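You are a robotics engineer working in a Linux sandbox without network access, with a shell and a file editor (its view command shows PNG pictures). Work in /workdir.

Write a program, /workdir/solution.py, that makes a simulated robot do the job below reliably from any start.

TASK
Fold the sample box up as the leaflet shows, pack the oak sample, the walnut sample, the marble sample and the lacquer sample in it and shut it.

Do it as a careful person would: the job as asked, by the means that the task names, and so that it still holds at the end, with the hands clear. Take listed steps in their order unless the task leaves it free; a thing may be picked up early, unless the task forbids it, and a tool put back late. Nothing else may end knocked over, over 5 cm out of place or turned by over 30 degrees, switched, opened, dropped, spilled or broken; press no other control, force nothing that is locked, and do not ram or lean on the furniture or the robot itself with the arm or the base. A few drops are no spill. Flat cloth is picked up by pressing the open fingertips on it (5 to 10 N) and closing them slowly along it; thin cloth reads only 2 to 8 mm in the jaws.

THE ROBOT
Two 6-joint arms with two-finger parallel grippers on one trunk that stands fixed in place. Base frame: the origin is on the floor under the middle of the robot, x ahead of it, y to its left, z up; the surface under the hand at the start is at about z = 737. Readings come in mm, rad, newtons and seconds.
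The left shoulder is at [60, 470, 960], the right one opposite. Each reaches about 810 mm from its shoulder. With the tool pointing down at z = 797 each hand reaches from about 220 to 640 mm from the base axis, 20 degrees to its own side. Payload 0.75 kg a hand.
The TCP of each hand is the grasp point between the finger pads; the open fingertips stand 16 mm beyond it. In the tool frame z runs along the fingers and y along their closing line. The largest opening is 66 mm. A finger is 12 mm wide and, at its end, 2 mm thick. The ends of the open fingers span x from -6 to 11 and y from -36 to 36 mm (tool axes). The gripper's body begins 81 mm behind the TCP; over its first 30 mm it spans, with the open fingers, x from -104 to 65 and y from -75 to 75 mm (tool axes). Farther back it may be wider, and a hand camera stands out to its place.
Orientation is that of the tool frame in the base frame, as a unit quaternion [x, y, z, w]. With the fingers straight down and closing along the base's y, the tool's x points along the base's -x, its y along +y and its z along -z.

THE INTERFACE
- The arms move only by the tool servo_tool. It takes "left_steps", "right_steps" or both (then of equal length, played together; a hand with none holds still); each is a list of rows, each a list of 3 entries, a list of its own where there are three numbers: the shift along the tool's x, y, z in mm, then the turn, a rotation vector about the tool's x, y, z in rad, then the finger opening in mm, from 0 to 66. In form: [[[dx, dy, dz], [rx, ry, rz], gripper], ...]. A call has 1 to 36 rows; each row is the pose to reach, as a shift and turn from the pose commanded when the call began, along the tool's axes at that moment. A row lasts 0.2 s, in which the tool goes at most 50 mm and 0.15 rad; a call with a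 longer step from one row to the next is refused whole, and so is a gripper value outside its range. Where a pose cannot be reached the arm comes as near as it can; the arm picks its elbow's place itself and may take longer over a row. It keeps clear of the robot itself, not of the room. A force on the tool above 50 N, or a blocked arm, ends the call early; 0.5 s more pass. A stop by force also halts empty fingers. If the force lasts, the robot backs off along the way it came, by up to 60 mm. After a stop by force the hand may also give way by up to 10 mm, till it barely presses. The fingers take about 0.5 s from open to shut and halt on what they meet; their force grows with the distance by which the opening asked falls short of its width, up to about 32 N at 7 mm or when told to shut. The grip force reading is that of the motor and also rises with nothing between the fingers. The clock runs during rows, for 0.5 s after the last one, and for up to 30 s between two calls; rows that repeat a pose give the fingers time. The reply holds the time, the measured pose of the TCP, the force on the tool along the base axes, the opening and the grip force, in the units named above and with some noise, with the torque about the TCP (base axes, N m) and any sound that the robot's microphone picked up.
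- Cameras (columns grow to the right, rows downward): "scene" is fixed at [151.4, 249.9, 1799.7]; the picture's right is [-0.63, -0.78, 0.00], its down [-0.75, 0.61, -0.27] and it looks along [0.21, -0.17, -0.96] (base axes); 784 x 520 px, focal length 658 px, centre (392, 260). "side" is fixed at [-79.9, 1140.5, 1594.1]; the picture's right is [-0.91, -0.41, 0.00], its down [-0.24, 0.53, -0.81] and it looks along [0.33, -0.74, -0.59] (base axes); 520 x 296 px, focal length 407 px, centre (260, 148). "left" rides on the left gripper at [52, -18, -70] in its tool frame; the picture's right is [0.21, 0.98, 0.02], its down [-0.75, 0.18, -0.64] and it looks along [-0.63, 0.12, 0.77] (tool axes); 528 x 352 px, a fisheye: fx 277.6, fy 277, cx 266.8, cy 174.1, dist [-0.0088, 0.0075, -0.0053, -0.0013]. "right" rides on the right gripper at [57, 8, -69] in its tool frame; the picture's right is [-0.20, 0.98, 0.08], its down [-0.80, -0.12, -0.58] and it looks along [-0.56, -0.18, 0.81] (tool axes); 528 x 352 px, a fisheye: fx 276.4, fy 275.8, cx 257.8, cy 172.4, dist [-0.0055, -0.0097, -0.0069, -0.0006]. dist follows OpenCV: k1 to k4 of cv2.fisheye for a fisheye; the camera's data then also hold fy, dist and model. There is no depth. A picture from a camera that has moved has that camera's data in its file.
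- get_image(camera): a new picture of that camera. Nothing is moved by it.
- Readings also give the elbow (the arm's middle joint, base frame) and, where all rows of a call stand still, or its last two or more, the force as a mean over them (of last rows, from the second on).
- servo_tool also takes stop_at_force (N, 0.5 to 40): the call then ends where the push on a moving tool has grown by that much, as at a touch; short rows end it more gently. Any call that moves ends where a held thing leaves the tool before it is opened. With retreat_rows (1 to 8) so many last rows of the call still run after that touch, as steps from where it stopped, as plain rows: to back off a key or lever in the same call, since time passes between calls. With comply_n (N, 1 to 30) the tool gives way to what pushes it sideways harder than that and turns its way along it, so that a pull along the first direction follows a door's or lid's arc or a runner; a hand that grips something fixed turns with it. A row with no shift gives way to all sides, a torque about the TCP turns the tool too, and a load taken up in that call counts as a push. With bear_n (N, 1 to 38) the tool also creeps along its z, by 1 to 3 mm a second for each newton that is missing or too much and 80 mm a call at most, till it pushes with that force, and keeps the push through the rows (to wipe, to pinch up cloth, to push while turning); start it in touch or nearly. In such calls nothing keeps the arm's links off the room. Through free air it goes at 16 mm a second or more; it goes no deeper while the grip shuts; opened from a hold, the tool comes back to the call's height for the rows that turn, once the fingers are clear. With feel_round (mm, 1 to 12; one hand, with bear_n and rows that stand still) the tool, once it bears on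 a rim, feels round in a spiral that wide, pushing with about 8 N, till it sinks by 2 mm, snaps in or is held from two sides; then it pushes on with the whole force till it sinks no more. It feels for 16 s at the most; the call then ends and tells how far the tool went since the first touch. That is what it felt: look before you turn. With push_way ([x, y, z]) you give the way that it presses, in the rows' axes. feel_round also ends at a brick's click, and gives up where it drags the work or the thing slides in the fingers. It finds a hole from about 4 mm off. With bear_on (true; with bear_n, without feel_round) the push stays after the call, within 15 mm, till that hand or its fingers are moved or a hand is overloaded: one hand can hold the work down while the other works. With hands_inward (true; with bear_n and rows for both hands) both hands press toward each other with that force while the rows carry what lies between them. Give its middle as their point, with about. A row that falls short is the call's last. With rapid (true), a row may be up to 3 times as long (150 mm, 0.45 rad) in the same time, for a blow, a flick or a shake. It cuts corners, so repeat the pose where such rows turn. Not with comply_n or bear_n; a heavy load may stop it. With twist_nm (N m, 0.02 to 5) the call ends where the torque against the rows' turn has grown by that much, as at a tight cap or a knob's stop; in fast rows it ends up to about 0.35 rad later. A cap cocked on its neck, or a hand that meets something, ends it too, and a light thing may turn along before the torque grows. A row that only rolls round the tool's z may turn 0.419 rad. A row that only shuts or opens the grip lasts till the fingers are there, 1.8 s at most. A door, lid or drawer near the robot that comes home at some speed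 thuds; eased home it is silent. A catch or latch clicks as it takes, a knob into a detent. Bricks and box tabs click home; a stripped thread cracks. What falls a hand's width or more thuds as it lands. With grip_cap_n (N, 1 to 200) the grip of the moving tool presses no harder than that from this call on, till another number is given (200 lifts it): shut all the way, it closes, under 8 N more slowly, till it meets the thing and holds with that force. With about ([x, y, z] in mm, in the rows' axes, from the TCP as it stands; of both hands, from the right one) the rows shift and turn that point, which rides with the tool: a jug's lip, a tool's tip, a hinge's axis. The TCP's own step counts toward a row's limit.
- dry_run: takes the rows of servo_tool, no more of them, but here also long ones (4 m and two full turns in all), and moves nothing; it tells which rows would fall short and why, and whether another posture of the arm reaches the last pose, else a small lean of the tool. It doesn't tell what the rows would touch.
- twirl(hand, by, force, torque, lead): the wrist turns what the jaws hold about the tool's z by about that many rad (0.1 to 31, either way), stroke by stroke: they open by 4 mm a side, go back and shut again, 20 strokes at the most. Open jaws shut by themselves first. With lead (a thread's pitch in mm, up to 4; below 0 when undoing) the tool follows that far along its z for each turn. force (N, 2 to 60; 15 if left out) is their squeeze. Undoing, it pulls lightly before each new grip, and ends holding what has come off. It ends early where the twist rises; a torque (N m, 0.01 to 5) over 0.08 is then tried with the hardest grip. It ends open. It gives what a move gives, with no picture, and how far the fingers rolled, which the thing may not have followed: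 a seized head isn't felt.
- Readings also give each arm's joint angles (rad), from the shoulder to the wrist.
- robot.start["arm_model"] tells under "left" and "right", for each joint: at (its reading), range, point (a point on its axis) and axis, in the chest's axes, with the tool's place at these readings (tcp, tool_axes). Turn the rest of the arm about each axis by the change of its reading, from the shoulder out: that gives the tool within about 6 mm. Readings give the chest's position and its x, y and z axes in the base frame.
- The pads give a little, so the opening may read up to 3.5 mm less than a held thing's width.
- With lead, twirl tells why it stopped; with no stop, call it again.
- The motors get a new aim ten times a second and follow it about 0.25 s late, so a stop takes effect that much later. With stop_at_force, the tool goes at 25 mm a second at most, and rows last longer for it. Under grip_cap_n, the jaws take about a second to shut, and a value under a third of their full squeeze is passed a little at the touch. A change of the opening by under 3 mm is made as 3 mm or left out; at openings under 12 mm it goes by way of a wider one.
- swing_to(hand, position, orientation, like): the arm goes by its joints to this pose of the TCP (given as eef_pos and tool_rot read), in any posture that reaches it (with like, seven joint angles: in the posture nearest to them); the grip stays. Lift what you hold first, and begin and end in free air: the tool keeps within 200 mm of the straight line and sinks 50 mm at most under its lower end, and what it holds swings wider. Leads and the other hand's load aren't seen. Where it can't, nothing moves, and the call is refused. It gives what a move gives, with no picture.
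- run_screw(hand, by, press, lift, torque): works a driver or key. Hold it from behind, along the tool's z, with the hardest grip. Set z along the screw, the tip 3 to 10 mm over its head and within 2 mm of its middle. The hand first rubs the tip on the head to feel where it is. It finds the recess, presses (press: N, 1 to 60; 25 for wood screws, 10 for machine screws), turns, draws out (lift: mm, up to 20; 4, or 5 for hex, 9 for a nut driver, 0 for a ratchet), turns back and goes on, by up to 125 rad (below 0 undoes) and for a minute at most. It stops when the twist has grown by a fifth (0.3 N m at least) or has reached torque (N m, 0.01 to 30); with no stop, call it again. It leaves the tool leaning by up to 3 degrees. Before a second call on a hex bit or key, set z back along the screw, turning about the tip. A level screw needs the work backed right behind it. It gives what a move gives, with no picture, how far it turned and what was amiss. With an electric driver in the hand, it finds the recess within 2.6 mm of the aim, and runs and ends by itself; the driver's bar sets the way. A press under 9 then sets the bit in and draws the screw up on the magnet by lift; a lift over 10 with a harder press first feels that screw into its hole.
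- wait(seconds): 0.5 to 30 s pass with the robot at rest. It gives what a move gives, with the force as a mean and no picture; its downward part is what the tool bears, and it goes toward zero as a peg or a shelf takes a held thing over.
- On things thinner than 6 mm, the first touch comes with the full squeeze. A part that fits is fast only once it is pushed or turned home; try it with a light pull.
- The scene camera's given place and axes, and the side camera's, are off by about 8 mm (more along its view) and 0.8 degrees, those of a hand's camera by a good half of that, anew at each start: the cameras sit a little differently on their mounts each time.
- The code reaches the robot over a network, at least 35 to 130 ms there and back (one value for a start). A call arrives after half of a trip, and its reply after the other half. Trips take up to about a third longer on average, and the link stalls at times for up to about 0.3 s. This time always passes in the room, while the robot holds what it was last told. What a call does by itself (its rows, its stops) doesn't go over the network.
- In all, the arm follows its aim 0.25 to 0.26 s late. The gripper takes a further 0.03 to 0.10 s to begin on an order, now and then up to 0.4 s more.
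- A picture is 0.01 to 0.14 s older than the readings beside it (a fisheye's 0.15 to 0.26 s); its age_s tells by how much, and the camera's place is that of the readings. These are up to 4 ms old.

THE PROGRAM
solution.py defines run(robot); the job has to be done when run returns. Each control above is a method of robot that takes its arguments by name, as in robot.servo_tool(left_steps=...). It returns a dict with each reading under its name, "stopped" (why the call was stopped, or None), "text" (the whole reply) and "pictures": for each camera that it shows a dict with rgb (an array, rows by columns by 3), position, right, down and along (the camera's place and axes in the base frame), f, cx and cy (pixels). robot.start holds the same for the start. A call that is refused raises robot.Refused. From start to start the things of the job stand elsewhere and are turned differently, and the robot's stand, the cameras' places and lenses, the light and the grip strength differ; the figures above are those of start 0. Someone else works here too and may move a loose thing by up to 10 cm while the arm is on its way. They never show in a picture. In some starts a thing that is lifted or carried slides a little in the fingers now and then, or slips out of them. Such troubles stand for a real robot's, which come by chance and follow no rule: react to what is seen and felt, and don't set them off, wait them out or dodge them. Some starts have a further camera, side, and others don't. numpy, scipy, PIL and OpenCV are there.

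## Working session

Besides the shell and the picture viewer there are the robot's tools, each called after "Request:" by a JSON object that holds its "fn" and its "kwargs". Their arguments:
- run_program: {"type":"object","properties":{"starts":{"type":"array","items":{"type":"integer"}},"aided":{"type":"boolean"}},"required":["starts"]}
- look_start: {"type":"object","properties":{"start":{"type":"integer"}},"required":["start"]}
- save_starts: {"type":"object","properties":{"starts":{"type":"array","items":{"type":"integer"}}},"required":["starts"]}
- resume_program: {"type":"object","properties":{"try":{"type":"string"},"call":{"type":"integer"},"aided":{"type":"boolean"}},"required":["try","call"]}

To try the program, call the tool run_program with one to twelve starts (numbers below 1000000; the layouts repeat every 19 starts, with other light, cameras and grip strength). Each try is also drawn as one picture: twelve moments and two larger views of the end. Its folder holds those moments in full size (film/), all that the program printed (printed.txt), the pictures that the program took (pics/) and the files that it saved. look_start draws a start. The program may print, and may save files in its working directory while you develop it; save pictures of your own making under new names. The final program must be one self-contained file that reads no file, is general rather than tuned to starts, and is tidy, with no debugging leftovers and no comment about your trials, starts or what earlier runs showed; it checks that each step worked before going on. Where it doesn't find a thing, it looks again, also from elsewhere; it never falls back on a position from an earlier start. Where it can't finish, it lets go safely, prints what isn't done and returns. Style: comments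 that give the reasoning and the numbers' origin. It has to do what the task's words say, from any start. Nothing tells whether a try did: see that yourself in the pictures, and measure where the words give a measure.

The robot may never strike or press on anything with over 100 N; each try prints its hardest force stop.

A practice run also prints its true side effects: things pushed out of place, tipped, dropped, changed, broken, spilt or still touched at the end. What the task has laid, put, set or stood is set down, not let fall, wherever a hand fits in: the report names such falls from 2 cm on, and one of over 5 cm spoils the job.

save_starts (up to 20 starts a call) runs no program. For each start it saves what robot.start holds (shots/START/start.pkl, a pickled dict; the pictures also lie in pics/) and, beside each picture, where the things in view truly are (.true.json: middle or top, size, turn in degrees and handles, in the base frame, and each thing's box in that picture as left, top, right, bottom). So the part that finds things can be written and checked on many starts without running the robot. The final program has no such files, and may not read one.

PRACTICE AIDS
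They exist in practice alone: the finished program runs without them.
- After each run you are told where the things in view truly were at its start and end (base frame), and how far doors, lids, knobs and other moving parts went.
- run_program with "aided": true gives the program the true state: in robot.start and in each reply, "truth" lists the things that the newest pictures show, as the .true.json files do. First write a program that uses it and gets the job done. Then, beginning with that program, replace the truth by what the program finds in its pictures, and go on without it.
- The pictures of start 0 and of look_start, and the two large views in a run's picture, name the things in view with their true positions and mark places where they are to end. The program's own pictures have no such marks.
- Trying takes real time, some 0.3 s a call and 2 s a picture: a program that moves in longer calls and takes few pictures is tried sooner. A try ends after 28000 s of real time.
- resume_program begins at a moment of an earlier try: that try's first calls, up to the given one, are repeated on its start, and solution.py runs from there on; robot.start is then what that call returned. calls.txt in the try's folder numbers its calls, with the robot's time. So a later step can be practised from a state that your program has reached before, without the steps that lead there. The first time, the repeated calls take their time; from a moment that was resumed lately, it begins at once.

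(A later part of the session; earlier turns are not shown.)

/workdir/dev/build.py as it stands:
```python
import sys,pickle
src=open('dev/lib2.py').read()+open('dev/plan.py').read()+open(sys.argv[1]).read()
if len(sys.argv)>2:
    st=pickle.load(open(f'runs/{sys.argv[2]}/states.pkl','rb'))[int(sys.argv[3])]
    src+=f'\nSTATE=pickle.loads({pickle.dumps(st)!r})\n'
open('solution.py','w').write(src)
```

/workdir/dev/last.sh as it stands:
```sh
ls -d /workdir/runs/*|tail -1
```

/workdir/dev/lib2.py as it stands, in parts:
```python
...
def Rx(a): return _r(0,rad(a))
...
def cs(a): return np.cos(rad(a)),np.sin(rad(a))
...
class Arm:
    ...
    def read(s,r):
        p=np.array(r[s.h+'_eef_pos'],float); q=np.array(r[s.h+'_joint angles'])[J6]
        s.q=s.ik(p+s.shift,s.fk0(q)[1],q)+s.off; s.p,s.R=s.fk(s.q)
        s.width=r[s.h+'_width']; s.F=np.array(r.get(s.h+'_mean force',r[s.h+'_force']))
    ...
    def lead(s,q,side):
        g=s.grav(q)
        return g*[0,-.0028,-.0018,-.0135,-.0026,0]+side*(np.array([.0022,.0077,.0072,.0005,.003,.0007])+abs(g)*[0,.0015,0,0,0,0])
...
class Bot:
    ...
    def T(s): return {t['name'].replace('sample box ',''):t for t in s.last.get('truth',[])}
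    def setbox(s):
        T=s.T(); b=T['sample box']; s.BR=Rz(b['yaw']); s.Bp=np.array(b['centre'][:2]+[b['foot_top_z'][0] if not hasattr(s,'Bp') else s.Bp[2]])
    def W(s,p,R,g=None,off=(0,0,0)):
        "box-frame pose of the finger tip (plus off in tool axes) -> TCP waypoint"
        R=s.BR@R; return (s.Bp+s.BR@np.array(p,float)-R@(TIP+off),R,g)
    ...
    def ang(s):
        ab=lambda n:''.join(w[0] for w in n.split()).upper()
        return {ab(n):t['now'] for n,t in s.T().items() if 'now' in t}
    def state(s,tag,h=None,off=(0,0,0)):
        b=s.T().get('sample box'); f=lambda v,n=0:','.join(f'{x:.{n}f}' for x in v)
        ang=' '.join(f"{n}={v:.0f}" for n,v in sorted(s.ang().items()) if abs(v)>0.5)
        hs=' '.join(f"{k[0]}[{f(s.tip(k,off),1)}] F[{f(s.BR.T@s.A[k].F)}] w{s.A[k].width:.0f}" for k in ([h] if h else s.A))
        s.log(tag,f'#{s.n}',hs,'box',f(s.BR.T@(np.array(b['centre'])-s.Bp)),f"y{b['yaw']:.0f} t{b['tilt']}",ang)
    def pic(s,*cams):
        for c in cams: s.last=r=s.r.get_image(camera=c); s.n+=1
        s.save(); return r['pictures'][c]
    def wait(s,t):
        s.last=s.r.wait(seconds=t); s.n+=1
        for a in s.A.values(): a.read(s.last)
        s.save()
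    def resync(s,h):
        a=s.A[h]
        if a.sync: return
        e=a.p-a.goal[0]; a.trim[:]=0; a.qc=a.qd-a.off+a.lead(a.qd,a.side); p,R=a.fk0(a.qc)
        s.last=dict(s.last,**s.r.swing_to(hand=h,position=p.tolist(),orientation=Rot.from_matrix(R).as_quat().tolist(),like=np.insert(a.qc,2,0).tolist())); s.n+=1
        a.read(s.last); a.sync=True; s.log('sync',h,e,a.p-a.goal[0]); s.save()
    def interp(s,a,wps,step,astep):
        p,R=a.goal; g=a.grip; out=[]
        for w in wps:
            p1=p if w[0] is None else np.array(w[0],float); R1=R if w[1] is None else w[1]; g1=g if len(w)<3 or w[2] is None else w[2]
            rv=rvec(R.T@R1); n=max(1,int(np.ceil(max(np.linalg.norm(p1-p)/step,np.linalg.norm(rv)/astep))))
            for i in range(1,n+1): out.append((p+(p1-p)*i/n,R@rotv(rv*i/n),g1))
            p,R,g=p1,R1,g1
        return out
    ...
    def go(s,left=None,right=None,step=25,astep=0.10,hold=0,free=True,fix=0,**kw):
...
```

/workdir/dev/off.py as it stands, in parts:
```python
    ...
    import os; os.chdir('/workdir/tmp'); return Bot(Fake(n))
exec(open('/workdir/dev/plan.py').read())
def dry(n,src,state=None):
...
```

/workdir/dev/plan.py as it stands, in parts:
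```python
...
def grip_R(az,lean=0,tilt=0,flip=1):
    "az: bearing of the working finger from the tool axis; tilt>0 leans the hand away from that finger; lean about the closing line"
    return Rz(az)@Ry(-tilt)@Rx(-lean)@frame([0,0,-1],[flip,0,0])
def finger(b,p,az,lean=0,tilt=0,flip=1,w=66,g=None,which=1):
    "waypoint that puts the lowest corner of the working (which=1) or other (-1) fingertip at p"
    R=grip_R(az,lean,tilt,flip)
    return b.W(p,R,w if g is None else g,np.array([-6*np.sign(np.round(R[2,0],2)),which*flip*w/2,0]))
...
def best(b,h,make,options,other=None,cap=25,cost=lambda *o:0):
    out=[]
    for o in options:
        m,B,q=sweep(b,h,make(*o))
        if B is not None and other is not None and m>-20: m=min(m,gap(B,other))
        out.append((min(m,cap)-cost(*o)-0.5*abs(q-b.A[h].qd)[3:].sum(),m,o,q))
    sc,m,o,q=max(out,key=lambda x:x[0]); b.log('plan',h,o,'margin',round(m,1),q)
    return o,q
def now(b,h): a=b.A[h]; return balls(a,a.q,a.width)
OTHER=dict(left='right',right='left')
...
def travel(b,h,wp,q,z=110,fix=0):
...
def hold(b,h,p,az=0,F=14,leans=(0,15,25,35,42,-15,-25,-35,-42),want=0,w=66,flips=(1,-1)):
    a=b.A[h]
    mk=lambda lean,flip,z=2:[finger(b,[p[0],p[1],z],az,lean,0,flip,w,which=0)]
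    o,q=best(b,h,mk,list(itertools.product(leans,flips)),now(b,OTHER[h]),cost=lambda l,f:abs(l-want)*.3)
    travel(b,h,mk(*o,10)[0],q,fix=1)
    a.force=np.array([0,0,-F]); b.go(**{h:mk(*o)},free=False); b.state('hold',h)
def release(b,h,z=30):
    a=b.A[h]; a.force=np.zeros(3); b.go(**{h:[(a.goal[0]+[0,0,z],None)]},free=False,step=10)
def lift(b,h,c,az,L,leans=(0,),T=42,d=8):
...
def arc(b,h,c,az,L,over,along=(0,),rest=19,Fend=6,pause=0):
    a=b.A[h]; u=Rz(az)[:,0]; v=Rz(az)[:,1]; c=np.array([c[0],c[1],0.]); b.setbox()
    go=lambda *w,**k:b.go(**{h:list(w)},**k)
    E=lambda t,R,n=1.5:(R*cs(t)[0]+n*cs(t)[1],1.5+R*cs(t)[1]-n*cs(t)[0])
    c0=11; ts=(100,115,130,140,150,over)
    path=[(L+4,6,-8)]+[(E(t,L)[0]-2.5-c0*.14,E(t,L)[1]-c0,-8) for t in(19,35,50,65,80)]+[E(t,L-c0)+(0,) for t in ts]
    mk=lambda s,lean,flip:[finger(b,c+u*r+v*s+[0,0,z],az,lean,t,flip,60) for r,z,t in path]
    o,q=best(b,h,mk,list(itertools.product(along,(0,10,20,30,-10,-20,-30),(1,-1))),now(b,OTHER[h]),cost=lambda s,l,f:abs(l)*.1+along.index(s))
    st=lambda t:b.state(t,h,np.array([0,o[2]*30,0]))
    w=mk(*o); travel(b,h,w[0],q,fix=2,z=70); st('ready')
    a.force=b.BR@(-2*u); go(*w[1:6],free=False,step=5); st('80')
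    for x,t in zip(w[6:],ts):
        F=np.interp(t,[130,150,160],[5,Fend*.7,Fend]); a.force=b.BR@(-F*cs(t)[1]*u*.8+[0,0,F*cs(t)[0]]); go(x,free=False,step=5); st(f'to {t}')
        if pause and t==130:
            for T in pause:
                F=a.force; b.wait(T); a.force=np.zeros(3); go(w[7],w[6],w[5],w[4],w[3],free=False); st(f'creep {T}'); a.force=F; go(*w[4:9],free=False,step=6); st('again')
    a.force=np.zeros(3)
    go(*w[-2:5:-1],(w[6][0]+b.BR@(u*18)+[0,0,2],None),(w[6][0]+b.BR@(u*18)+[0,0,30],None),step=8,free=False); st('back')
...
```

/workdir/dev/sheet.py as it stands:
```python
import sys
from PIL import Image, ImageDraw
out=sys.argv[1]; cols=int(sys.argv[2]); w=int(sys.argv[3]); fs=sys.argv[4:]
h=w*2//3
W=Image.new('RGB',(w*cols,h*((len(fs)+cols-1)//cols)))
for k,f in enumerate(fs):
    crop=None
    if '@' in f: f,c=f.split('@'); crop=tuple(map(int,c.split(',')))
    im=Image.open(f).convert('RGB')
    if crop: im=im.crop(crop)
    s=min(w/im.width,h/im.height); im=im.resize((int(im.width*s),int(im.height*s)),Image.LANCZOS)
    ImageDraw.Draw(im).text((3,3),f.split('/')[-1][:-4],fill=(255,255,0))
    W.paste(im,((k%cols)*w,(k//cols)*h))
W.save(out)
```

```bash
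cd /workdir; cat > dev/e23.py <<'E'
def main(b):
    h='right'; a=b.A[h]; a.force=np.zeros(3); b.setbox()
    b.go(right=[(None,None,40)],free=False,hold=3); b.state('open',h)
    P=lambda z,w,y=-83:finger(b,[0,y,z],-90,0,0,-1,w,which=0)
    b.go(right=[P(25,40),P(80,40)]); b.state('up',h); b.resync(h)
    if hasattr(b.r,'Refused') and b.ang()['FW']<80: return
    mk=lambda lean,flip,z=52:[finger(b,[0,-80,z],0,lean,0,flip,66,which=0)]
    o,q=best(b,h,mk,list(itertools.product((0,),(1,-1))),now(b,'left'))
    travel(b,h,mk(*o,62)[0],q,fix=1,z=85); b.state('above',h)
    for F in(4,8,16,24,32):
        a.force=np.array([0,0,-F]); b.go(**{h:mk(*o)},free=False,hold=2); b.state(f'press{F}',h)
    release(b,h,60); b.state('free',h); b.pic('left','right')
E
python dev/build.py dev/e23.py 039_start4 194
```

```text
(no output)
```

Request:
{"fn": "resume_program", "kwargs": {"try": "039_start4", "call": 194, "aided": true}}

```text
start 4: the program ran to its end; ended at 564 s after 13 calls; force stops 0; side effects: none; picture: runs/040_start4/film.png
truly, at the start (base frame, mm): sample box middle [411.0, 119.0, 733.0], turned 6.0 degrees; oak sample middle [558.0, -128.0, 740.0], turned 19.0 degrees; sample box inside top [411.0, 120.0, 734.0], turned 6.0 degrees; walnut sample middle [422.0, -217.0, 740.0], turned -43.0 degrees; marble sample middle [517.0, -280.0, 740.0], turned -156.0 degrees; lacquer sample middle [331.0, -157.0, 740.0], turned 121.0 degrees; sample box left front ear middle [309.0, -6.0, 733.0], turned to -0.0 degrees (shut 90.0, open 0.0); sample box left side middle [296.0, 105.0, 733.0], turned to 0.0 degrees (shut 90.0, open 0.0); sample box front wall middle [424.0, 8.0, 733.0], turned to -0.0 degrees (shut 90.0, open 0.0);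 sample box wall top middle [427.0, -19.0, 733.0], turned to -0.0 degrees (shut 90.0, open 0.0); sample box inner wall middle [430.0, -45.0, 733.0], turned to 0.0 degrees (shut 90.0, open 0.0); sample box left back ear middle [284.0, 215.0, 733.0], turned to 0.0 degrees (shut 90.0, open 0.0); sample box back wall middle [399.0, 229.0, 733.0], turned to -0.0 degrees (shut 90.0, open 0.0); sample box right front ear middle [539.0, 20.0, 733.0], turned to -0.0 degrees (shut 90.0, open 0.0); sample box right side middle [526.0, 132.0, 733.0], turned to 0.0 degrees (shut 90.0, open 0.0); sample box left lid wing middle [281.0, 325.0, 733.0], turned to 0.0 degrees (shut 90.0, open 0.0)
truly, at the end (base frame, mm): sample box middle [408.0, 22.0, 733.0], turned -3.0 degrees; oak sample middle [598.0, -196.0, 740.0], turned 20.0 degrees; sample box inside top [408.0, 24.0, 734.0], turned -3.0 degrees; walnut sample middle [422.0, -217.0, 740.0], turned -43.0 degrees; marble sample middle [517.0, -280.0, 740.0], turned -156.0 degrees; lacquer sample middle [327.0, -249.0, 740.0], turned 121.0 degrees; sample box inner wall middle [403.0, -74.0, 785.0], turned to 71.7 degrees (shut 90.0, open 0.0); sample box wall top middle [401.0, -96.0, 772.0], turned to 36.9 degrees (shut 90.0, open 0.0); sample box lid middle [419.0, 238.0, 733.0], turned to 0.0 degrees (shut 90.0, open 0.0); sample box front wall middle [402.0, -80.0, 751.0], turned to 48.9 degrees (shut 90.0, open 0.0); sample box left front ear middle [338.0, -61.0, 760.0], turned to 82.2 degrees (shut 90.0, open 0.0); sample box right front ear middle [466.0, -66.0, 757.0], turned to 87.3 degrees (shut 90.0, open 0.0); sample box left lid wing middle [314.0, 247.0, 733.0], turned to 0.0 degrees (shut 90.0, open 0.0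); sample box lid flap middle [425.0, 339.0, 733.0], turned to 0.2 degrees (shut 90.0, open 0.0); sample box back wall middle [414.0, 133.0, 733.0], turned to -0.0 degrees (shut 90.0, open 0.0); sample box left side middle [314.0, 27.0, 757.0], turned to 83.5 degrees (shut 90.0, open 0.0)
truly, parts that move: sample box left front ear turns from 90 (shut) to 0 (open) degrees: -0 at the start, -0 to 97 on the way, 82.2 at the end; sample box left side turns from 90 (shut) to 0 (open) degrees: 0 at the start, 0 to 90.6 on the way, 83.5 at the end; sample box front wall turns from 90 (shut) to 0 (open) degrees: -0 at the start, -0 to 91.7 on the way, 48.9 at the end; sample box wall top turns from 90 (shut) to 0 (open) degrees: -0 at the start, -0 to 76.1 on the way, 36.9 at the end; sample box inner wall turns from 90 (shut) to 0 (open) degrees: 0 at the start, 0 to 123.9 on the way, 71.7 at the end; sample box left back ear turns from 90 (shut) to 0 (open) degrees: 0 at the start, 0 to 76.6 on the way, 72.9 at the end; sample box back wall turns from 90 (shut) to 0 (open) degrees: -0 at the start, -1.1 to 0.4 on the way, -0 at the end; sample box right front ear turns from 90 (shut) to 0 (open) degrees: -0 at the start, -0 to 97.8 on the way, 87.3 at the end
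```

```bash
cd /workdir; grep -v ^plan $(dev/last.sh)/log.txt | sed -E 's/ t0 / /; s/ [LR]BE=[0-9-]*//g'
```

```text
open #195 r[-2.8,-92.3,8.9] F[1,2,5] w40 box 0,-2,2 y-3 FW=89 IW=106 LFE=90 LS=88 RFE=90 RS=89 WT=60
up #196 r[0.9,-83.5,77.5] F[6,8,-4] w41 box 4,-16,49 y-3 t7 BW=-1 FW=83 IW=94 LFE=89 LS=88 RFE=89 RS=89 WT=36
sync right [ 0.855 -0.482 -2.512] [ 1.149 -0.272 -1.305]
above #199 r[0.6,-80.5,61.2] F[-6,-7,2] w66 box 3,-9,2 y-3 FW=49 IW=75 LFE=82 LS=84 RFE=87 RS=89 WT=38
press4 #200 r[0.3,-79.9,54.8] F[-2,-3,9] w66 box 3,-9,2 y-3 FW=48 IW=82 LFE=86 LS=88 RFE=87 RS=89 WT=38
press8 #201 r[0.4,-79.1,52.9] F[3,5,11] w66 box 3,-9,2 y-3 FW=48 IW=84 LFE=87 LS=90 RFE=88 RS=90 WT=38
press16 #202 r[0.2,-79.4,51.8] F[2,2,16] w66 box 4,-10,2 y-3 FW=49 IW=85 LFE=88 LS=90 RFE=88 RS=90 WT=39
press24 #203 r[0.0,-79.5,51.7] F[-2,-2,21] w66 box 4,-10,2 y-3 FW=49 IW=86 LFE=88 LS=90 RFE=88 RS=90 WT=38
press32 #204 r[0.1,-79.6,51.6] F[6,8,27] w66 box 4,-10,2 y-3 FW=49 IW=87 LFE=88 LS=91 RFE=89 RS=90 WT=37
free #205 r[1.1,-80.0,111.9] F[-0,-1,-6] w66 box 3,-13,2 y-3 FW=49 IW=72 LFE=82 LS=84 RFE=87 WT=37
```

```bash
cd /workdir; cat > dev/e23.py <<'E'
def main(b):
    h='right'; a=b.A[h]; a.force=np.zeros(3); b.setbox()
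    b.go(right=[(a.p+[-10,-60,1],None)],free=False,step=8); b.state('moved',h)
    a=b.A[h]; b.setbox(); p0,R0=a.p.copy(),a.R.copy(); c=b.Bp+b.BR@[0,-88,49]; a.force=np.array([0,0,-14.])
    for t in(6,12,16,20,24,28):
        S=b.BR@Rx(-t)@b.BR.T; b.go(**{h:[(c+S@(p0-c),S@R0,0)]},free=False,astep=.05,hold=1); b.state(f'rock {t}',h)
    b.pic('left','right','scene')
    a.force=np.zeros(3); b.go(**{h:[(None,None,30),(p0,R0,30)]},free=False,hold=3); b.state('open',h); release(b,h,70); b.state('free',h)
    b.pic('left','right')
E
python dev/build.py dev/e23.py 039_start4 192
```

```text
(no output)
```

Request:
{"fn": "resume_program", "kwargs": {"try": "039_start4", "call": 192, "aided": true}}

```text
start 4: the program ran to its end; ended at 558 s after 14 calls; force stops 0; side effects: none; picture: runs/041_start4/film.png
truly, at the start (base frame, mm): sample box middle [411.0, 119.0, 733.0], turned 6.0 degrees; oak sample middle [558.0, -128.0, 740.0], turned 19.0 degrees; sample box inside top [411.0, 120.0, 734.0], turned 6.0 degrees; walnut sample middle [422.0, -217.0, 740.0], turned -43.0 degrees; marble sample middle [517.0, -280.0, 740.0], turned -156.0 degrees; lacquer sample middle [331.0, -157.0, 740.0], turned 121.0 degrees; sample box left front ear middle [309.0, -6.0, 733.0], turned to -0.0 degrees (shut 90.0, open 0.0); sample box left side middle [296.0, 105.0, 733.0], turned to 0.0 degrees (shut 90.0, open 0.0); sample box front wall middle [424.0, 8.0, 733.0], turned to -0.0 degrees (shut 90.0, open 0.0); sample box wall top middle [427.0, -19.0, 733.0], turned to -0.0 degrees (shut 90.0, open 0.0); sample box inner wall middle [430.0, -45.0, 733.0], turned to 0.0 degrees (shut 90.0, open 0.0); sample box left back ear middle [284.0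, 215.0, 733.0], turned to 0.0 degrees (shut 90.0, open 0.0); sample box back wall middle [399.0, 229.0, 733.0], turned to -0.0 degrees (shut 90.0, open 0.0); sample box right front ear middle [539.0, 20.0, 733.0], turned to -0.0 degrees (shut 90.0, open 0.0); sample box right side middle [526.0, 132.0, 733.0], turned to 0.0 degrees (shut 90.0, open 0.0); sample box left lid wing middle [281.0, 325.0, 733.0], turned to 0.0 degrees (shut 90.0, open 0.0)
truly, at the end (base frame, mm): sample box middle [395.0, -31.0, 733.0], turned -3.0 degrees; oak sample middle [598.0, -196.0, 740.0], turned 20.0 degrees; sample box inside top [395.0, -30.0, 734.0], turned -3.0 degrees; walnut sample middle [422.0, -217.0, 740.0], turned -43.0 degrees; marble sample middle [517.0, -280.0, 740.0], turned -156.0 degrees; lacquer sample middle [327.0, -249.0, 740.0], turned 121.0 degrees; sample box wall top middle [391.0, -115.0, 781.0], turned to 87.2 degrees (shut 90.0, open 0.0); sample box inner wall middle [391.0, -111.0, 757.0], turned to 92.0 degrees (shut 90.0, open 0.0); sample box front wall middle [391.0, -118.0, 757.0], turned to 89.4 degrees (shut 90.0, open 0.0); sample box left front ear middle [329.0, -112.0, 757.0], turned to 89.6 degrees (shut 90.0, open 0.0); sample box right front ear middle [454.0, -118.0, 757.0], turned to 89.6 degrees (shut 90.0, open 0.0); sample box lid flap middle [409.0, 286.0, 733.0], turned to 0.0 degrees (shut 90.0, open 0.0); sample box lid middle [405.0, 185.0, 733.0], turned to -0.1 degrees (shut 90.0, open 0.0); sample box left side middle [303.0, -27.0, 757.0], turned to 89.2 degrees (shut 90.0, open 0.0); sample box right side middle [487.0, -36.0, 757.0], turned to 89.2 degrees (shut 90.0, open 0.0); sample box right lid wing middle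 [510.0, 183.0, 733.0], turned to 0.1 degrees (shut 90.0, open 0.0)
truly, parts that move: sample box left front ear turns from 90 (shut) to 0 (open) degrees: -0 at the start, -0 to 97 on the way, 89.6 at the end; sample box left side turns from 90 (shut) to 0 (open) degrees: 0 at the start, 0 to 89.2 on the way, 89.2 at the end; sample box front wall turns from 90 (shut) to 0 (open) degrees: -0 at the start, -0 to 91.7 on the way, 89.4 at the end; sample box wall top turns from 90 (shut) to 0 (open) degrees: -0 at the start, -0 to 89.1 on the way, 87.2 at the end; sample box inner wall turns from 90 (shut) to 0 (open) degrees: 0 at the start, 0 to 123.9 on the way, 92 at the end; sample box left back ear turns from 90 (shut) to 0 (open) degrees: 0 at the start, 0 to 76.6 on the way, 72.9 at the end; sample box back wall turns from 90 (shut) to 0 (open) degrees: -0 at the start, -0.7 to 0.1 on the way, -0.1 at the end; sample box right front ear turns from 90 (shut) to 0 (open) degrees: -0 at the start, -0 to 97.8 on the way, 89.6 at the end
```

```bash
cd /workdir; grep -v ^plan $(dev/last.sh)/log.txt | sed -E 's/ t0 / /; s/ [LR]BE=[0-9-]*//g'
```

```text
moved #193 r[-8.0,-145.0,15.0] F[8,11,-4] w8 box -7,-60,2 y-3 FW=91 IW=121 LFE=90 LS=88 RFE=90 RS=88 WT=58
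rock 6 #194 r[-0.9,-86.3,13.8] F[-9,-11,14] w10 box 0,-2,2 y-3 FW=91 IW=113 LFE=90 LS=88 RFE=90 RS=88 WT=67
rock 12 #195 r[-0.4,-87.7,13.4] F[-6,-9,12] w14 box 0,-1,2 y-3 FW=91 IW=104 LFE=90 LS=88 RFE=90 RS=88 WT=77
!! 196 heard: click, click
rock 16 #196 r[-0.6,-88.6,14.0] F[-5,-10,12] w16 box 0,-1,2 y-3 FW=91 IW=99 LFE=90 LS=89 RFE=90 RS=89 WT=81
rock 20 #197 r[-0.7,-89.2,15.0] F[-5,-9,13] w18 box 0,-1,3 y-3 t1 FW=91 IW=97 LFE=90 LS=89 RFE=90 RS=89 WT=83
rock 24 #198 r[-0.8,-90.1,16.9] F[-6,-8,13] w20 box 0,-1,4 y-3 t1 FW=91 IW=95 LFE=90 LS=89 RFE=90 RS=89 WT=86
rock 28 #199 r[-0.7,-90.4,19.8] F[-7,-10,15] w22 box 0,-1,5 y-3 t3 FW=91 IW=92 LFE=90 LS=89 RFE=90 RS=89 WT=88
open #203 r[-1.4,-85.6,13.5] F[8,10,-5] w30 box -1,-6,2 y-3 FW=89 IW=92 LFE=90 LS=89 RFE=90 RS=89 WT=87
free #204 r[0.3,-85.3,83.1] F[-1,-1,-6] w30 box -1,-6,2 y-3 FW=89 IW=92 LFE=90 LS=89 RFE=90 RS=89 WT=87
```

```bash
cd /workdir
ls runs/041_start4/pics | tail -12; python dev/sheet.py tmp/s.png 3 500 $(ls runs/041_start4/pics/*.png | tail -3)
```

```text
245_left.json
245_left.png
246_right.json
246_right.png
247_scene.json
247_scene.png
250_left.json
250_left.png
251_right.json
251_right.png
```

View /workdir/tmp/s.png

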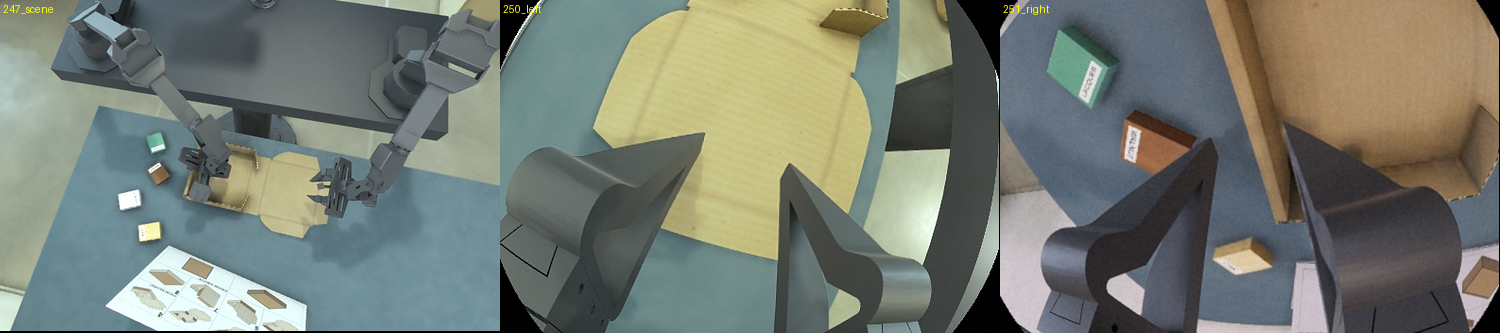

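```bash
cd /workdir; python - <<'E'
s=open('dev/plan.py').read()
i=s.index("        if pause and t==130:"); j=s.index("    a.force=np.zeros(3)\n    go(*w[-2:5:-1]")
s=s[:i]+"    b.wait(15)\n"+s[j:]
open('dev/plan.py','w').write(s)
E
cat > dev/e24.py <<'E'
def main(b):
    b.go(right=[b.W([0,-120,130],b.BR.T@b.A['right'].goal[1],66)])
    lift(b,'left',(87,235),0,40,leans=(0,10,-10))
    lift(b,'left',(-87,235),180,40,leans=(0,10,-10))
    lift(b,'left',(0,297),90,39.7,leans=(0,10,-10))
    hold(b,'right',(0,160),want=35,F=20)
    arc(b,'left',(87,235),0,40,154,along=(0,20))
    arc(b,'left',(-87,235),180,40,154,along=(0,-20))
    arc(b,'left',(0,297),90,39.7,162)
    release(b,'right',70); b.pic('left')
E
python dev/off.py 4 dev/e24.py 041_start4 204 2>&1 | head -12; python dev/build.py dev/e24.py 041_start4 204
```

```text
plan left (-10, 1) margin 25.0 [ 0.58   0.93   1.139 -0.164  1.166 -0.971]
plan left (0, -1) margin 34.2 [ 0.809  0.46   2.106  0.     0.575 -0.814]
plan left (0, 1) margin 36.6 [0.469 0.547 1.922 0.    0.672 0.416]
plan right (-42, 1) margin -1.0 [0.943 1.177 0.814 0.681 0.617 2.108]
plan left (0, 20, 1) margin 27.7 [ 0.39   0.87   1.277  0.436  1.049 -1.438]
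plan left (0, -30, 1) margin 34.0 [0.587 0.399 2.407 1.722 0.382 0.41 ]
plan left (0, -30, 1) margin 13.7 [0.342 0.798 1.488 0.268 1.342 0.126]
calls 264
```

Request:
{"fn": "resume_program", "kwargs": {"try": "041_start4", "call": 204, "aided": true}}

```text
start 4: the program ran to its end; ended at 774 s after 80 calls; force stops 0; side effects: none; picture: runs/042_start4/film.png
truly, at the start (base frame, mm): sample box middle [411.0, 119.0, 733.0], turned 6.0 degrees; oak sample middle [558.0, -128.0, 740.0], turned 19.0 degrees; sample box inside top [411.0, 120.0, 734.0], turned 6.0 degrees; walnut sample middle [422.0, -217.0, 740.0], turned -43.0 degrees; marble sample middle [517.0, -280.0, 740.0], turned -156.0 degrees; lacquer sample middle [331.0, -157.0, 740.0], turned 121.0 degrees; sample box left front ear middle [309.0, -6.0, 733.0], turned to -0.0 degrees (shut 90.0, open 0.0); sample box left side middle [296.0, 105.0, 733.0], turned to 0.0 degrees (shut 90.0, open 0.0); sample box front wall middle [424.0, 8.0, 733.0], turned to -0.0 degrees (shut 90.0, open 0.0); sample box wall top middle [427.0, -19.0, 733.0], turned to -0.0 degrees (shut 90.0, open 0.0); sample box inner wall middle [430.0, -45.0, 733.0], turned to 0.0 degrees (shut 90.0, open 0.0); sample box left back ear middle [284.0, 215.0, 733.0], turned to 0.0 degrees (shut 90.0, open 0.0); sample box back wall middle [399.0, 229.0, 733.0], turned to -0.0 degrees (shut 90.0, open 0.0); sample box right front ear middle [539.0, 20.0, 733.0], turned to -0.0 degrees (shut 90.0, open 0.0); sample box right side middle [526.0, 132.0, 733.0], turned to 0.0 degrees (shut 90.0, open 0.0); sample box left lid wing middle [281.0, 325.0, 733.0], turned to 0.0 degrees (shut 90.0,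 open 0.0)
truly, at the end (base frame, mm): sample box middle [391.0, -41.0, 733.0], turned 0.0 degrees; oak sample middle [598.0, -196.0, 740.0], turned 20.0 degrees; sample box inside top [391.0, -39.0, 734.0], turned 0.0 degrees; walnut sample middle [422.0, -217.0, 740.0], turned -43.0 degrees; marble sample middle [517.0, -280.0, 740.0], turned -156.0 degrees; lacquer sample middle [327.0, -249.0, 740.0], turned 121.0 degrees; sample box lid flap middle [389.0, 256.0, 752.0], turned to 93.9 degrees (shut 90.0, open 0.0); sample box back wall middle [391.0, 70.0, 733.0], turned to -0.0 degrees (shut 90.0, open 0.0); sample box lid middle [390.0, 176.0, 733.0], turned to 0.0 degrees (shut 90.0, open 0.0); sample box left back ear middle [325.0, 48.0, 757.0], turned to 76.5 degrees (shut 90.0, open 0.0); sample box right back ear middle [456.0, 48.0, 757.0], turned to 78.5 degrees (shut 90.0, open 0.0); sample box right lid wing middle [479.0, 179.0, 751.0], turned to 83.3 degrees (shut 90.0, open 0.0); sample box left lid wing middle [303.0, 178.0, 751.0], turned to 88.8 degrees (shut 90.0, open 0.0); sample box left side middle [300.0, -41.0, 757.0], turned to 89.1 degrees (shut 90.0, open 0.0); sample box right side middle [483.0, -40.0, 757.0], turned to 89.1 degrees (shut 90.0, open 0.0); sample box wall top middle [392.0, -124.0, 781.0], turned to 87.1 degrees (shut 90.0, open 0.0)
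truly, parts that move: sample box left front ear turns from 90 (shut) to 0 (open) degrees: -0 at the start, -0 to 90 on the way, 89.6 at the end; sample box left side turns from 90 (shut) to 0 (open) degrees: 0 at the start, 0 to 89.2 on the way, 89.1 at the end; sample box front wall turns from 90 (shut) to 0 (open) degrees: -0 at the start, -0 to 90.6 on the way, 89.4 at the end; sample box wall top turns from 90 (shut) to 0 (open) degrees: -0 at the start, -0 to 89.1 on the way, 87.1 at the end; sample box inner wall turns from 90 (shut) to 0 (open) degrees: 0 at the start, 0 to 122.3 on the way, 92.1 at the end; sample box left back ear turns from 90 (shut) to 0 (open) degrees: 0 at the start, 0 to 76.5 on the way, 76.5 at the end; sample box back wall turns from 90 (shut) to 0 (open) degrees: -0 at the start, -0.1 to 0.1 on the way, -0 at the end; sample box right front ear turns from 90 (shut) to 0 (open) degrees: -0 at the start, -0 to 90 on the way, 89.6 at the end
```

```bash
cd /workdir; grep -v ^plan $(dev/last.sh)/log.txt | sed -E 's/ F\[[^]]*\]//; s/ t0 / /; s/ ([LR][BF]E|[LR]S|FW|IW|WT)=[0-9-]*//g'
```

```text
sync left [ -2.373   0.471 -15.514] [ 2.694 -1.05   0.556]
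shut d8 #213 l[81.2,239.6,2.5] w44 box -0,1,2 y-3
tilt #215 l[84.1,243.3,3.4] w0 box 1,3,2 y-2 RLW=15
open #216 l[79.5,238.7,10.9] w66 box -9,-1,2 y-2 RLW=15
shut d8 #221 l[82.8,242.1,2.8] w43 box 2,0,2 y-2 RLW=15
tilt #223 l[80.3,242.7,3.9] w36 box 0,-1,2 y-1 RLW=57
open #224 l[75.7,239.1,9.7] w66 box -5,-3,2 y0 RLW=30
shut d8 #229 l[-80.4,235.7,1.9] w46 box 0,0,2 y0
tilt #231 l[-79.5,235.1,3.3] w42 box 1,-1,2 y0 LLW=52
open #232 l[-74.3,235.4,7.7] w66 box 8,-2,2 y0 LLW=27
shut d8 #239 l[-1.5,289.9,2.4] w48 box 0,0,2 y0 LLW=27 RLW=30
tilt #241 l[-0.9,289.8,3.5] w43 box 0,0,2 y0 LF=54 LLW=27 RLW=30
open #242 l[0.3,285.0,7.2] w66 box 1,-5,2 y0 LF=29 LLW=27 RLW=30
sync right [-0.053 -0.548 -0.276] [-0.857 -0.242  0.029]
hold #247 r[-0.3,163.3,3.9] w66 box 1,0,2 y0 LF=29 LLW=27 RLW=30
ready #250 l[131.3,228.8,8.3] w60 box 0,1,2 y0 LF=29 LLW=27 RLW=30
80 #251 l[89.8,233.0,24.2] w61 box 0,2,2 y0 LF=29 LLW=27 RLW=80
to 100 #252 l[82.0,235.5,24.7] w62 box 0,3,2 y1 LF=29 LLW=27 RLW=90
to 115 #253 l[77.8,236.1,24.5] w62 box 0,4,2 y1 LF=29 LLW=27 RLW=98
to 130 #254 l[73.4,236.6,23.9] w62 box 0,4,2 y1 LF=29 LLW=27 RLW=108
to 140 #255 l[71.4,236.4,23.0] w62 box 0,4,2 y1 LF=29 LLW=27 RLW=114
to 150 #256 l[67.4,236.2,20.4] w61 box 0,4,2 y1 LF=29 LLW=27 RLW=126
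to 154 #257 l[65.3,235.8,18.8] w61 box 0,4,2 y1 LF=29 LLW=27 RLW=134
back #259 l[101.9,230.8,63.0] w60 box 0,4,2 y1 LF=29 LLW=27 RLW=83
ready #261 l[-130.3,255.2,5.6] w60 box 0,0,2 y1 LF=29 LLW=27 RLW=83
80 #262 l[-95.7,254.4,25.8] w61 box -1,0,2 y1 LF=29 LLW=77 RLW=83
to 100 #263 l[-86.2,253.5,28.5] w61 box -0,-1,2 y1 L=1 LF=29 LLW=90 RLW=83
to 115 #264 l[-80.9,254.0,27.1] w62 box 1,-1,2 y0 LF=29 LLW=96 RLW=83
to 130 #265 l[-72.2,253.8,24.8] w61 box 1,-1,2 y0 LF=29 LLW=116 RLW=83
to 140 #266 l[-66.0,253.6,21.2] w61 box 1,-1,2 y0 LF=29 LLW=132 RLW=83
to 150 #267 l[-62.6,253.8,17.9] w61 box 1,-1,2 y0 LF=29 LLW=142 RLW=83
to 154 #268 l[-61.4,253.7,16.1] w61 box 1,-1,2 y0 LF=29 LLW=148 RLW=83
back #270 l[-101.4,252.7,60.3] w60 box 1,-1,2 y0 LF=28 LLW=89 RLW=83
ready #273 l[-5.7,340.9,8.3] w60 box 0,0,2 y0 LF=28 LLW=89 RLW=83
80 #274 l[-4.2,303.1,31.9] w61 box 0,0,2 y0 L=1 LF=79 LLW=89 RLW=83
to 100 #275 l[-3.9,294.1,31.9] w61 box 0,0,2 y0 L=1 LF=96 LLW=89 RLW=83
to 115 #276 l[-3.9,289.4,29.3] w61 box 0,0,2 y0 LF=107 LLW=89 RLW=83
to 130 #277 l[-4.1,282.4,26.5] w61 box 0,0,2 y0 LF=123 LLW=89 RLW=83
to 140 #278 l[-4.1,277.0,22.0] w61 box 0,0,2 y0 LF=137 LLW=89 RLW=83
to 150 #279 l[-4.1,275.1,19.8] w61 box 0,0,2 y0 LF=143 LLW=89 RLW=83
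to 162 #280 l[-4.0,271.6,14.8] w61 box 0,0,2 y0 LF=156 LLW=89 RLW=83
back #282 l[-4.7,311.0,64.3] w60 box 0,0,2 y0 LF=94 LLW=89 RLW=83
```

```bash
cd /workdir; cat >> dev/plan.py <<'E'
def lidpt(t,s,n,bw=None):
    "point s along the lid and n inside it, at lid angle t"
    e=lambda a:np.array(cs(a)); bw=min(90,.72*t) if bw is None else bw
    return np.r_[0,np.array([86.5,1.5])+48*e(bw)+s*e(t)+n*e(t+90)]
def hold_top(b,h,F=12):
    a=b.A[h]; b.setbox()
    mk=lambda lean,flip,z=51:[finger(b,[0,-84,z],0,lean,0,flip,66,which=0)]
    o,q=best(b,h,mk,list(itertools.product((-35,-42,-50),(1,-1))),now(b,OTHER[h]),cost=lambda l,f:abs(l+42)*.2)
    travel(b,h,mk(*o,60)[0],q,fix=2); a.force=np.array([0,0,-F]); b.go(**{h:mk(*o)},free=False); b.state('hold',h)
def lid_up(b,h):
    a=b.A[h]; b.setbox(); go=lambda *w,**k:b.go(**{h:list(w)},**k)
    G=lambda t,o,g,up=0:finger(b,lidpt(t,162,12)+[0,0,up],90,o[0],t*.7+2,o[1],g,which=0)
    A=lambda t,o,out=0,up=0:finger(b,lidpt(t,163,-1.5)+[0,out-2,up-16],90,o[0],-10,o[1])
    mk=lambda *o:[G(0,o,30),G(20,o,30),G(40,o,30)]+[A(t,o) for t in(20,40,60,80,100)]
    o,q=best(b,h,mk,list(itertools.product((0,),(1,-1))),now(b,OTHER[h]))
    travel(b,h,G(0,o,30,35),q,fix=1); go(G(0,o,30)); go(G(0,o,0),hold=3,grip_cap_n=200); b.state('grip',h)
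    go(*[G(t,o,0) for t in(10,20,30,40)],free=False,step=10); b.state('up',h); b.wait(8)
    go(G(30,o,0),G(24,o,0),free=False,step=10); go(G(24,o,66),hold=3); b.state('open',h)
    go(A(24,o,10,25),A(24,o,10))
    for t in(40,60,80,100): go(A(t-10,o),A(t,o),free=False,step=10); b.state(f'to {t}',h)
    b.wait(12); go(A(90,o),A(75,o),A(55,o,3),A(55,o,3,60)); b.state('free',h)
def lid_shut(b,h):
    a=b.A[h]; b.setbox(); go=lambda *w,**k:b.go(**{h:list(w)},**k)
    A=lambda t,o,bw=None,n=-1.5:finger(b,lidpt(t,135,n,bw),0,np.interp(t,[60,150],[o[0],o[1]]),0,o[2],66,which=0)
    mk=lambda *o:[A(t,o) for t in range(45,181,15)]
    o,q=best(b,h,mk,list(itertools.product((35,45,55),(30,38,45),(1,-1))),cost=lambda a,b,f:b*.1-a*.1)
    travel(b,h,A(45,o),q,z=260)
    for t in(70,90,110,130,150): go(A(t-10,o),A(t,o,min(.72*t,80)),free=False,step=10); b.state(f'to {t}',h)
    b.pic('scene','left')
    k=OTHER[h]; release(b,k,8); b.go(**{k:[(b.A[k].goal[0]+b.BR@[0,-60,10],None)]}); b.state('alone',h)
    for t,bw in((160,80),(168,80),(172,82),(176,88),(180,90)): go(A(t,o,bw),free=False,step=5); b.state(f'to {t}',h)
    for F in(5,10,20): a.force=np.array([0,0,-F]); go(A(180,o),free=False,hold=2); b.state(f'press{F}',h)
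    b.pic('right')
    release(b,h,60); b.wait(5); b.state('free',h); b.pic('right')
E
cat > dev/e24.py <<'E'
def main(b):
    hold_top(b,'right'); lid_up(b,'left'); lid_shut(b,'left')
E
python dev/off.py 4 dev/e24.py 042_start4 284 2>&1 | head -12; python dev/build.py dev/e24.py 042_start4 284
```

```text
plan right (-42, 1) margin 48.0 [0.556 0.551 1.934 1.274 0.636 1.06 ]
plan left (0, 1) margin 25.6 [ 0.584  0.526  1.911 -0.044  0.724  0.617]
plan left (55, 30, -1) margin 40.2 [0.323 0.369 2.108 1.381 0.913 0.832]
calls 318
```

Request:
{"fn": "resume_program", "kwargs": {"try": "042_start4", "call": 284, "aided": true}}

```text
start 4: the program ran to its end; ended at 867 s after 40 calls; force stops 0; side effects: none; picture: runs/043_start4/film.png
truly, at the start (base frame, mm): sample box middle [411.0, 119.0, 733.0], turned 6.0 degrees; oak sample middle [558.0, -128.0, 740.0], turned 19.0 degrees; sample box inside top [411.0, 120.0, 734.0], turned 6.0 degrees; walnut sample middle [422.0, -217.0, 740.0], turned -43.0 degrees; marble sample middle [517.0, -280.0, 740.0], turned -156.0 degrees; lacquer sample middle [331.0, -157.0, 740.0], turned 121.0 degrees; sample box left front ear middle [309.0, -6.0, 733.0], turned to -0.0 degrees (shut 90.0, open 0.0); sample box left side middle [296.0, 105.0, 733.0], turned to 0.0 degrees (shut 90.0, open 0.0); sample box front wall middle [424.0, 8.0, 733.0], turned to -0.0 degrees (shut 90.0, open 0.0); sample box wall top middle [427.0, -19.0, 733.0], turned to -0.0 degrees (shut 90.0, open 0.0); sample box inner wall middle [430.0, -45.0, 733.0], turned to 0.0 degrees (shut 90.0, open 0.0); sample box left back ear middle [284.0, 215.0, 733.0], turned to 0.0 degrees (shut 90.0, open 0.0); sample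 box back wall middle [399.0, 229.0, 733.0], turned to -0.0 degrees (shut 90.0, open 0.0); sample box right front ear middle [539.0, 20.0, 733.0], turned to -0.0 degrees (shut 90.0, open 0.0); sample box right side middle [526.0, 132.0, 733.0], turned to 0.0 degrees (shut 90.0, open 0.0); sample box left lid wing middle [281.0, 325.0, 733.0], turned to 0.0 degrees (shut 90.0, open 0.0)
truly, at the end (base frame, mm): sample box middle [392.0, -39.0, 733.0], turned 0.0 degrees; oak sample middle [598.0, -196.0, 740.0], turned 20.0 degrees; sample box inside top [392.0, -37.0, 734.0], turned 0.0 degrees; walnut sample middle [422.0, -217.0, 740.0], turned -43.0 degrees; marble sample middle [517.0, -280.0, 740.0], turned -156.0 degrees; lacquer sample middle [327.0, -249.0, 740.0], turned 121.0 degrees; sample box wall top middle [393.0, -123.0, 781.0], turned to 87.0 degrees (shut 90.0, open 0.0); sample box front wall middle [393.0, -126.0, 757.0], turned to 89.4 degrees (shut 90.0, open 0.0); sample box inner wall middle [393.0, -119.0, 757.0], turned to 92.1 degrees (shut 90.0, open 0.0); sample box right side middle [484.0, -39.0, 757.0], turned to 89.1 degrees (shut 90.0, open 0.0); sample box left side middle [300.0, -40.0, 757.0], turned to 89.1 degrees (shut 90.0, open 0.0); sample box right back ear middle [457.0, 50.0, 757.0], turned to 78.5 degrees (shut 90.0, open 0.0); sample box left back ear middle [326.0, 50.0, 757.0], turned to 76.8 degrees (shut 90.0, open 0.0); sample box back wall middle [392.0, 72.0, 733.0], turned to -0.5 degrees (shut 90.0, open 0.0); sample box lid middle [391.0, 177.0, 742.0], turned to 7.3 degrees (shut 90.0, open 0.0); sample box left lid wing middle [304.0, 177.0, 761.0], turned to 88.8 degrees (shut 90.0, open 0.0)
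truly, parts that move: sample box left front ear turns from 90 (shut) to 0 (open) degrees: -0 at the start, -0 to 90.2 on the way, 89.6 at the end; sample box left side turns from 90 (shut) to 0 (open) degrees: 0 at the start, 0 to 89.2 on the way, 89.1 at the end; sample box front wall turns from 90 (shut) to 0 (open) degrees: -0 at the start, -0 to 90.6 on the way, 89.4 at the end; sample box wall top turns from 90 (shut) to 0 (open) degrees: -0 at the start, -0 to 87.2 on the way, 87 at the end; sample box inner wall turns from 90 (shut) to 0 (open) degrees: 0 at the start, 0 to 92.1 on the way, 92.1 at the end; sample box left back ear turns from 90 (shut) to 0 (open) degrees: 0 at the start, 0 to 76.8 on the way, 76.8 at the end; sample box back wall turns from 90 (shut) to 0 (open) degrees: -0 at the start, -0.5 to 0.1 on the way, -0.5 at the end; sample box right front ear turns from 90 (shut) to 0 (open) degrees: -0 at the start, -0 to 89.6 on the way, 89.6 at the end
```

```bash
cd /workdir; grep -v ^plan $(dev/last.sh)/log.txt | sed -E 's/ F\[[^]]*\]//; s/ t0 / /; s/ ([LR][F]E|[LR]S|FW|IW|WT)=[0-9-]*//g'
```

```text
hold #287 r[-1.0,-79.9,52.5] w66 box 1,1,2 y0 LF=94 LLW=89 RLW=83
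grip #291 l[-0.2,296.7,12.1] w2 box 0,0,2 y0 LF=92 LLW=89 RLW=83
up #292 l[1.1,245.3,138.6] w2 box 0,1,3 y0 t1 L=28 LF=76 LLW=89 RLW=83
open #295 l[-0.3,276.1,92.3] w66 box 0,1,2 y0 L=7 LF=82 LLW=89 RLW=83
to 40 #297 l[-0.2,219.9,116.5] w66 box 0,1,2 y0 L=7 LF=82 LLW=89 RLW=83
to 60 #298 l[0.5,169.3,163.7] w66 box 0,1,2 y0 L=7 LLW=89 RBE=78 RLW=83
to 80 #299 l[-0.6,109.0,191.4] w66 box 0,1,2 y0 L=7 LBE=77 RBE=78
to 100 #300 l[0.3,40.3,197.2] w66 box 0,1,2 y0 L=7 LBE=77 RBE=78
free #302 l[0.8,185.9,212.0] w66 box 0,1,2 y0 LBE=77 LF=82 RBE=78
to 70 #304 l[0.6,160.3,170.3] w66 box 0,0,2 y0 L=7 LF=82 LLW=89 RLW=83
to 90 #305 l[1.1,102.3,184.8] w66 box 0,0,2 y0 L=7 LBE=77 RBE=78
to 110 #306 l[0.8,45.9,182.3] w66 box 0,0,2 y0 L=7 LBE=77 RBE=78
to 130 #307 l[1.0,2.8,159.4] w66 box 0,0,2 y0 L=7 LBE=77 RBE=78
to 150 #308 l[1.0,-28.2,123.0] w66 box 0,0,2 y0 L=7 LBE=77 RBE=78
alone #312 l[1.0,-28.6,122.6] w66 box 0,0,2 y0 L=7 LBE=77 RBE=78
to 160 #313 l[0.7,-37.2,101.6] w66 box 0,0,2 y0 L=7 LBE=77 RBE=78
to 168 #314 l[1.2,-42.9,84.1] w66 box 0,0,2 y0 L=7 LBE=77 RBE=78
to 172 #315 l[0.7,-46.9,74.3] w66 box 0,0,2 y0 L=7 LBE=77 RBE=78
to 176 #316 l[0.4,-53.9,65.6] w66 box 0,0,2 y0 L=7 LBE=77 RBE=78
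to 180 #317 l[1.3,-54.7,56.3] w66 box 0,0,2 y0 L=7 LBE=77 RBE=78
press5 #318 l[0.3,-53.5,49.0] w66 box 0,0,2 y0 L=7 LBE=77 RBE=78
press10 #319 l[-0.7,-51.7,44.0] w66 box 0,0,2 y0 L=7 LBE=77 RBE=78
press20 #320 l[-5.7,-42.7,22.9] w66 box 0,0,2 y0 L=7 LBE=77 RBE=78
free #323 l[-0.1,-55.7,115.6] w66 box 0,0,2 y0 L=7 LBE=77 LLW=89 RBE=78
```

```bash
cd /workdir; cat >> dev/plan.py <<'E'
def lid_up(b,h):
    a=b.A[h]; b.setbox(); go=lambda *w,**k:b.go(**{h:list(w)},**k)
    def G(t,o,g,up=0): return b.W(lidpt(t,95,25,.8*t)+[87*o[0],0,up],grip_R(0,10-t*.5,0,o[1]),g,np.array([0,0,-10]))
    mk=lambda *o:[G(t,o,30) for t in(0,20,40,60)]
    o,q=best(b,h,mk,list(itertools.product((-1,1),(1,-1))),now(b,OTHER[h]))
    travel(b,h,G(0,o,30,35),q,fix=1); go(G(0,o,30)); go(G(0,o,0),hold=5,grip_cap_n=15); b.state('grip',h)
    go(*[G(t,o,0) for t in(10,20,30)],free=False,step=10); b.state('up',h)
    go(*[G(t,o,0) for t in(40,50,60)],free=False,step=10); b.state('up',h); b.wait(10)
    go(G(50,o,0),G(40,o,0),G(34,o,0),free=False,step=10); go(G(34,o,30),hold=3); go(G(34,o,30,70)); b.state('open',h)
E
sed -i 's/np.interp(t,\[60,150\],\[o\[0\],o\[1\]\])/np.interp(t,[40,150],[o[0],o[1]])/; s/for t in range(45,181,15)/for t in range(15,181,15)/; s/product((35,45,55),(30,38,45),(1,-1))/product((60,),(30,38,45),(1,-1))/; s/    travel(b,h,A(45,o),q,z=260)/    w=A(16,o); travel(b,h,(w[0]+b.BR@[0,50,10],)+w[1:],q,z=230); go(w); b.state("under",h)/; s/for t in(70,90,110,130,150): go(A(t-10/for t in(30,50,70,90,110,130,150): go(A(t-10/' dev/plan.py
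python dev/off.py 4 dev/e24.py 042_start4 284 2>&1 | head -12; python dev/build.py dev/e24.py 042_start4 284; python - <<'E'
exec(open('/workdir/dev/lib2.py').read()); exec(open('/workdir/dev/plan.py').read())
print(grip_R(0,60,0,-1)[:,0])
E
```

```text
plan right (-42, 1) margin 48.0 [0.556 0.551 1.934 1.274 0.636 1.06 ]
plan left (-1, 1) margin 37.3 [ 0.782  0.418  2.131  0.269  0.483 -1.02 ]
plan left (60, 30, -1) margin 40.3 [0.177 0.629 2.132 1.519 1.023 0.442]
calls 317
[ 0.    -0.5    0.866]
```

Request:
{"fn": "resume_program", "kwargs": {"try": "042_start4", "call": 284, "aided": true}}

```text
start 4: the program ran to its end; ended at 854 s after 39 calls; force stops 0; side effects: none; picture: runs/044_start4/film.png
truly, at the start (base frame, mm): sample box middle [411.0, 119.0, 733.0], turned 6.0 degrees; oak sample middle [558.0, -128.0, 740.0], turned 19.0 degrees; sample box inside top [411.0, 120.0, 734.0], turned 6.0 degrees; walnut sample middle [422.0, -217.0, 740.0], turned -43.0 degrees; marble sample middle [517.0, -280.0, 740.0], turned -156.0 degrees; lacquer sample middle [331.0, -157.0, 740.0], turned 121.0 degrees; sample box left front ear middle [309.0, -6.0, 733.0], turned to -0.0 degrees (shut 90.0, open 0.0); sample box left side middle [296.0, 105.0, 733.0], turned to 0.0 degrees (shut 90.0, open 0.0); sample box front wall middle [424.0, 8.0, 733.0], turned to -0.0 degrees (shut 90.0, open 0.0); sample box wall top middle [427.0, -19.0, 733.0], turned to -0.0 degrees (shut 90.0, open 0.0); sample box inner wall middle [430.0, -45.0, 733.0], turned to 0.0 degrees (shut 90.0, open 0.0); sample box left back ear middle [284.0, 215.0, 733.0], turned to 0.0 degrees (shut 90.0, open 0.0); sample box back wall middle [399.0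, 229.0, 733.0], turned to -0.0 degrees (shut 90.0, open 0.0); sample box right front ear middle [539.0, 20.0, 733.0], turned to -0.0 degrees (shut 90.0, open 0.0); sample box right side middle [526.0, 132.0, 733.0], turned to 0.0 degrees (shut 90.0, open 0.0); sample box left lid wing middle [281.0, 325.0, 733.0], turned to 0.0 degrees (shut 90.0, open 0.0)
truly, at the end (base frame, mm): sample box middle [391.0, -41.0, 733.0], turned 2.0 degrees; oak sample middle [598.0, -196.0, 740.0], turned 20.0 degrees; sample box inside top [391.0, -39.0, 734.0], turned 2.0 degrees; walnut sample middle [422.0, -217.0, 740.0], turned -43.0 degrees; marble sample middle [517.0, -280.0, 740.0], turned -156.0 degrees; lacquer sample middle [327.0, -249.0, 740.0], turned 121.0 degrees; sample box wall top middle [394.0, -124.0, 781.0], turned to 87.7 degrees (shut 90.0, open 0.0); sample box front wall middle [394.0, -127.0, 757.0], turned to 89.4 degrees (shut 90.0, open 0.0); sample box inner wall middle [394.0, -120.0, 757.0], turned to 91.5 degrees (shut 90.0, open 0.0); sample box left side middle [299.0, -44.0, 757.0], turned to 89.2 degrees (shut 90.0, open 0.0); sample box right side middle [483.0, -37.0, 757.0], turned to 89.2 degrees (shut 90.0, open 0.0); sample box left back ear middle [322.0, 46.0, 757.0], turned to 76.7 degrees (shut 90.0, open 0.0); sample box right back ear middle [453.0, 50.0, 757.0], turned to 79.5 degrees (shut 90.0, open 0.0); sample box back wall middle [387.0, 70.0, 734.0], turned to 2.3 degrees (shut 90.0, open 0.0); sample box lid middle [383.0, 167.0, 770.0], turned to 23.8 degrees (shut 90.0, open 0.0); sample box left lid wing middle [296.0, 158.0, 789.0], turned to 88.8 degrees (shut 90.0, open 0.0)
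truly, parts that move: sample box left front ear turns from 90 (shut) to 0 (open) degrees: -0 at the start, -0 to -0 on the way, -0 at the end; sample box left side turns from 90 (shut) to 0 (open) degrees: 0 at the start, 0 to 89.2 on the way, 89.2 at the end; sample box front wall turns from 90 (shut) to 0 (open) degrees: -0 at the start, -0 to 90.7 on the way, 89.4 at the end; sample box wall top turns from 90 (shut) to 0 (open) degrees: -0 at the start, -0 to 88.4 on the way, 87.7 at the end; sample box inner wall turns from 90 (shut) to 0 (open) degrees: 0 at the start, 0 to 92.1 on the way, 91.5 at the end; sample box left back ear turns from 90 (shut) to 0 (open) degrees: 0 at the start, 0 to 79.5 on the way, 76.7 at the end; sample box back wall turns from 90 (shut) to 0 (open) degrees: -0 at the start, -0 to 18.9 on the way, 2.3 at the end; sample box right front ear turns from 90 (shut) to 0 (open) degrees: -0 at the start, -0 to -0 on the way, -0 at the end
```

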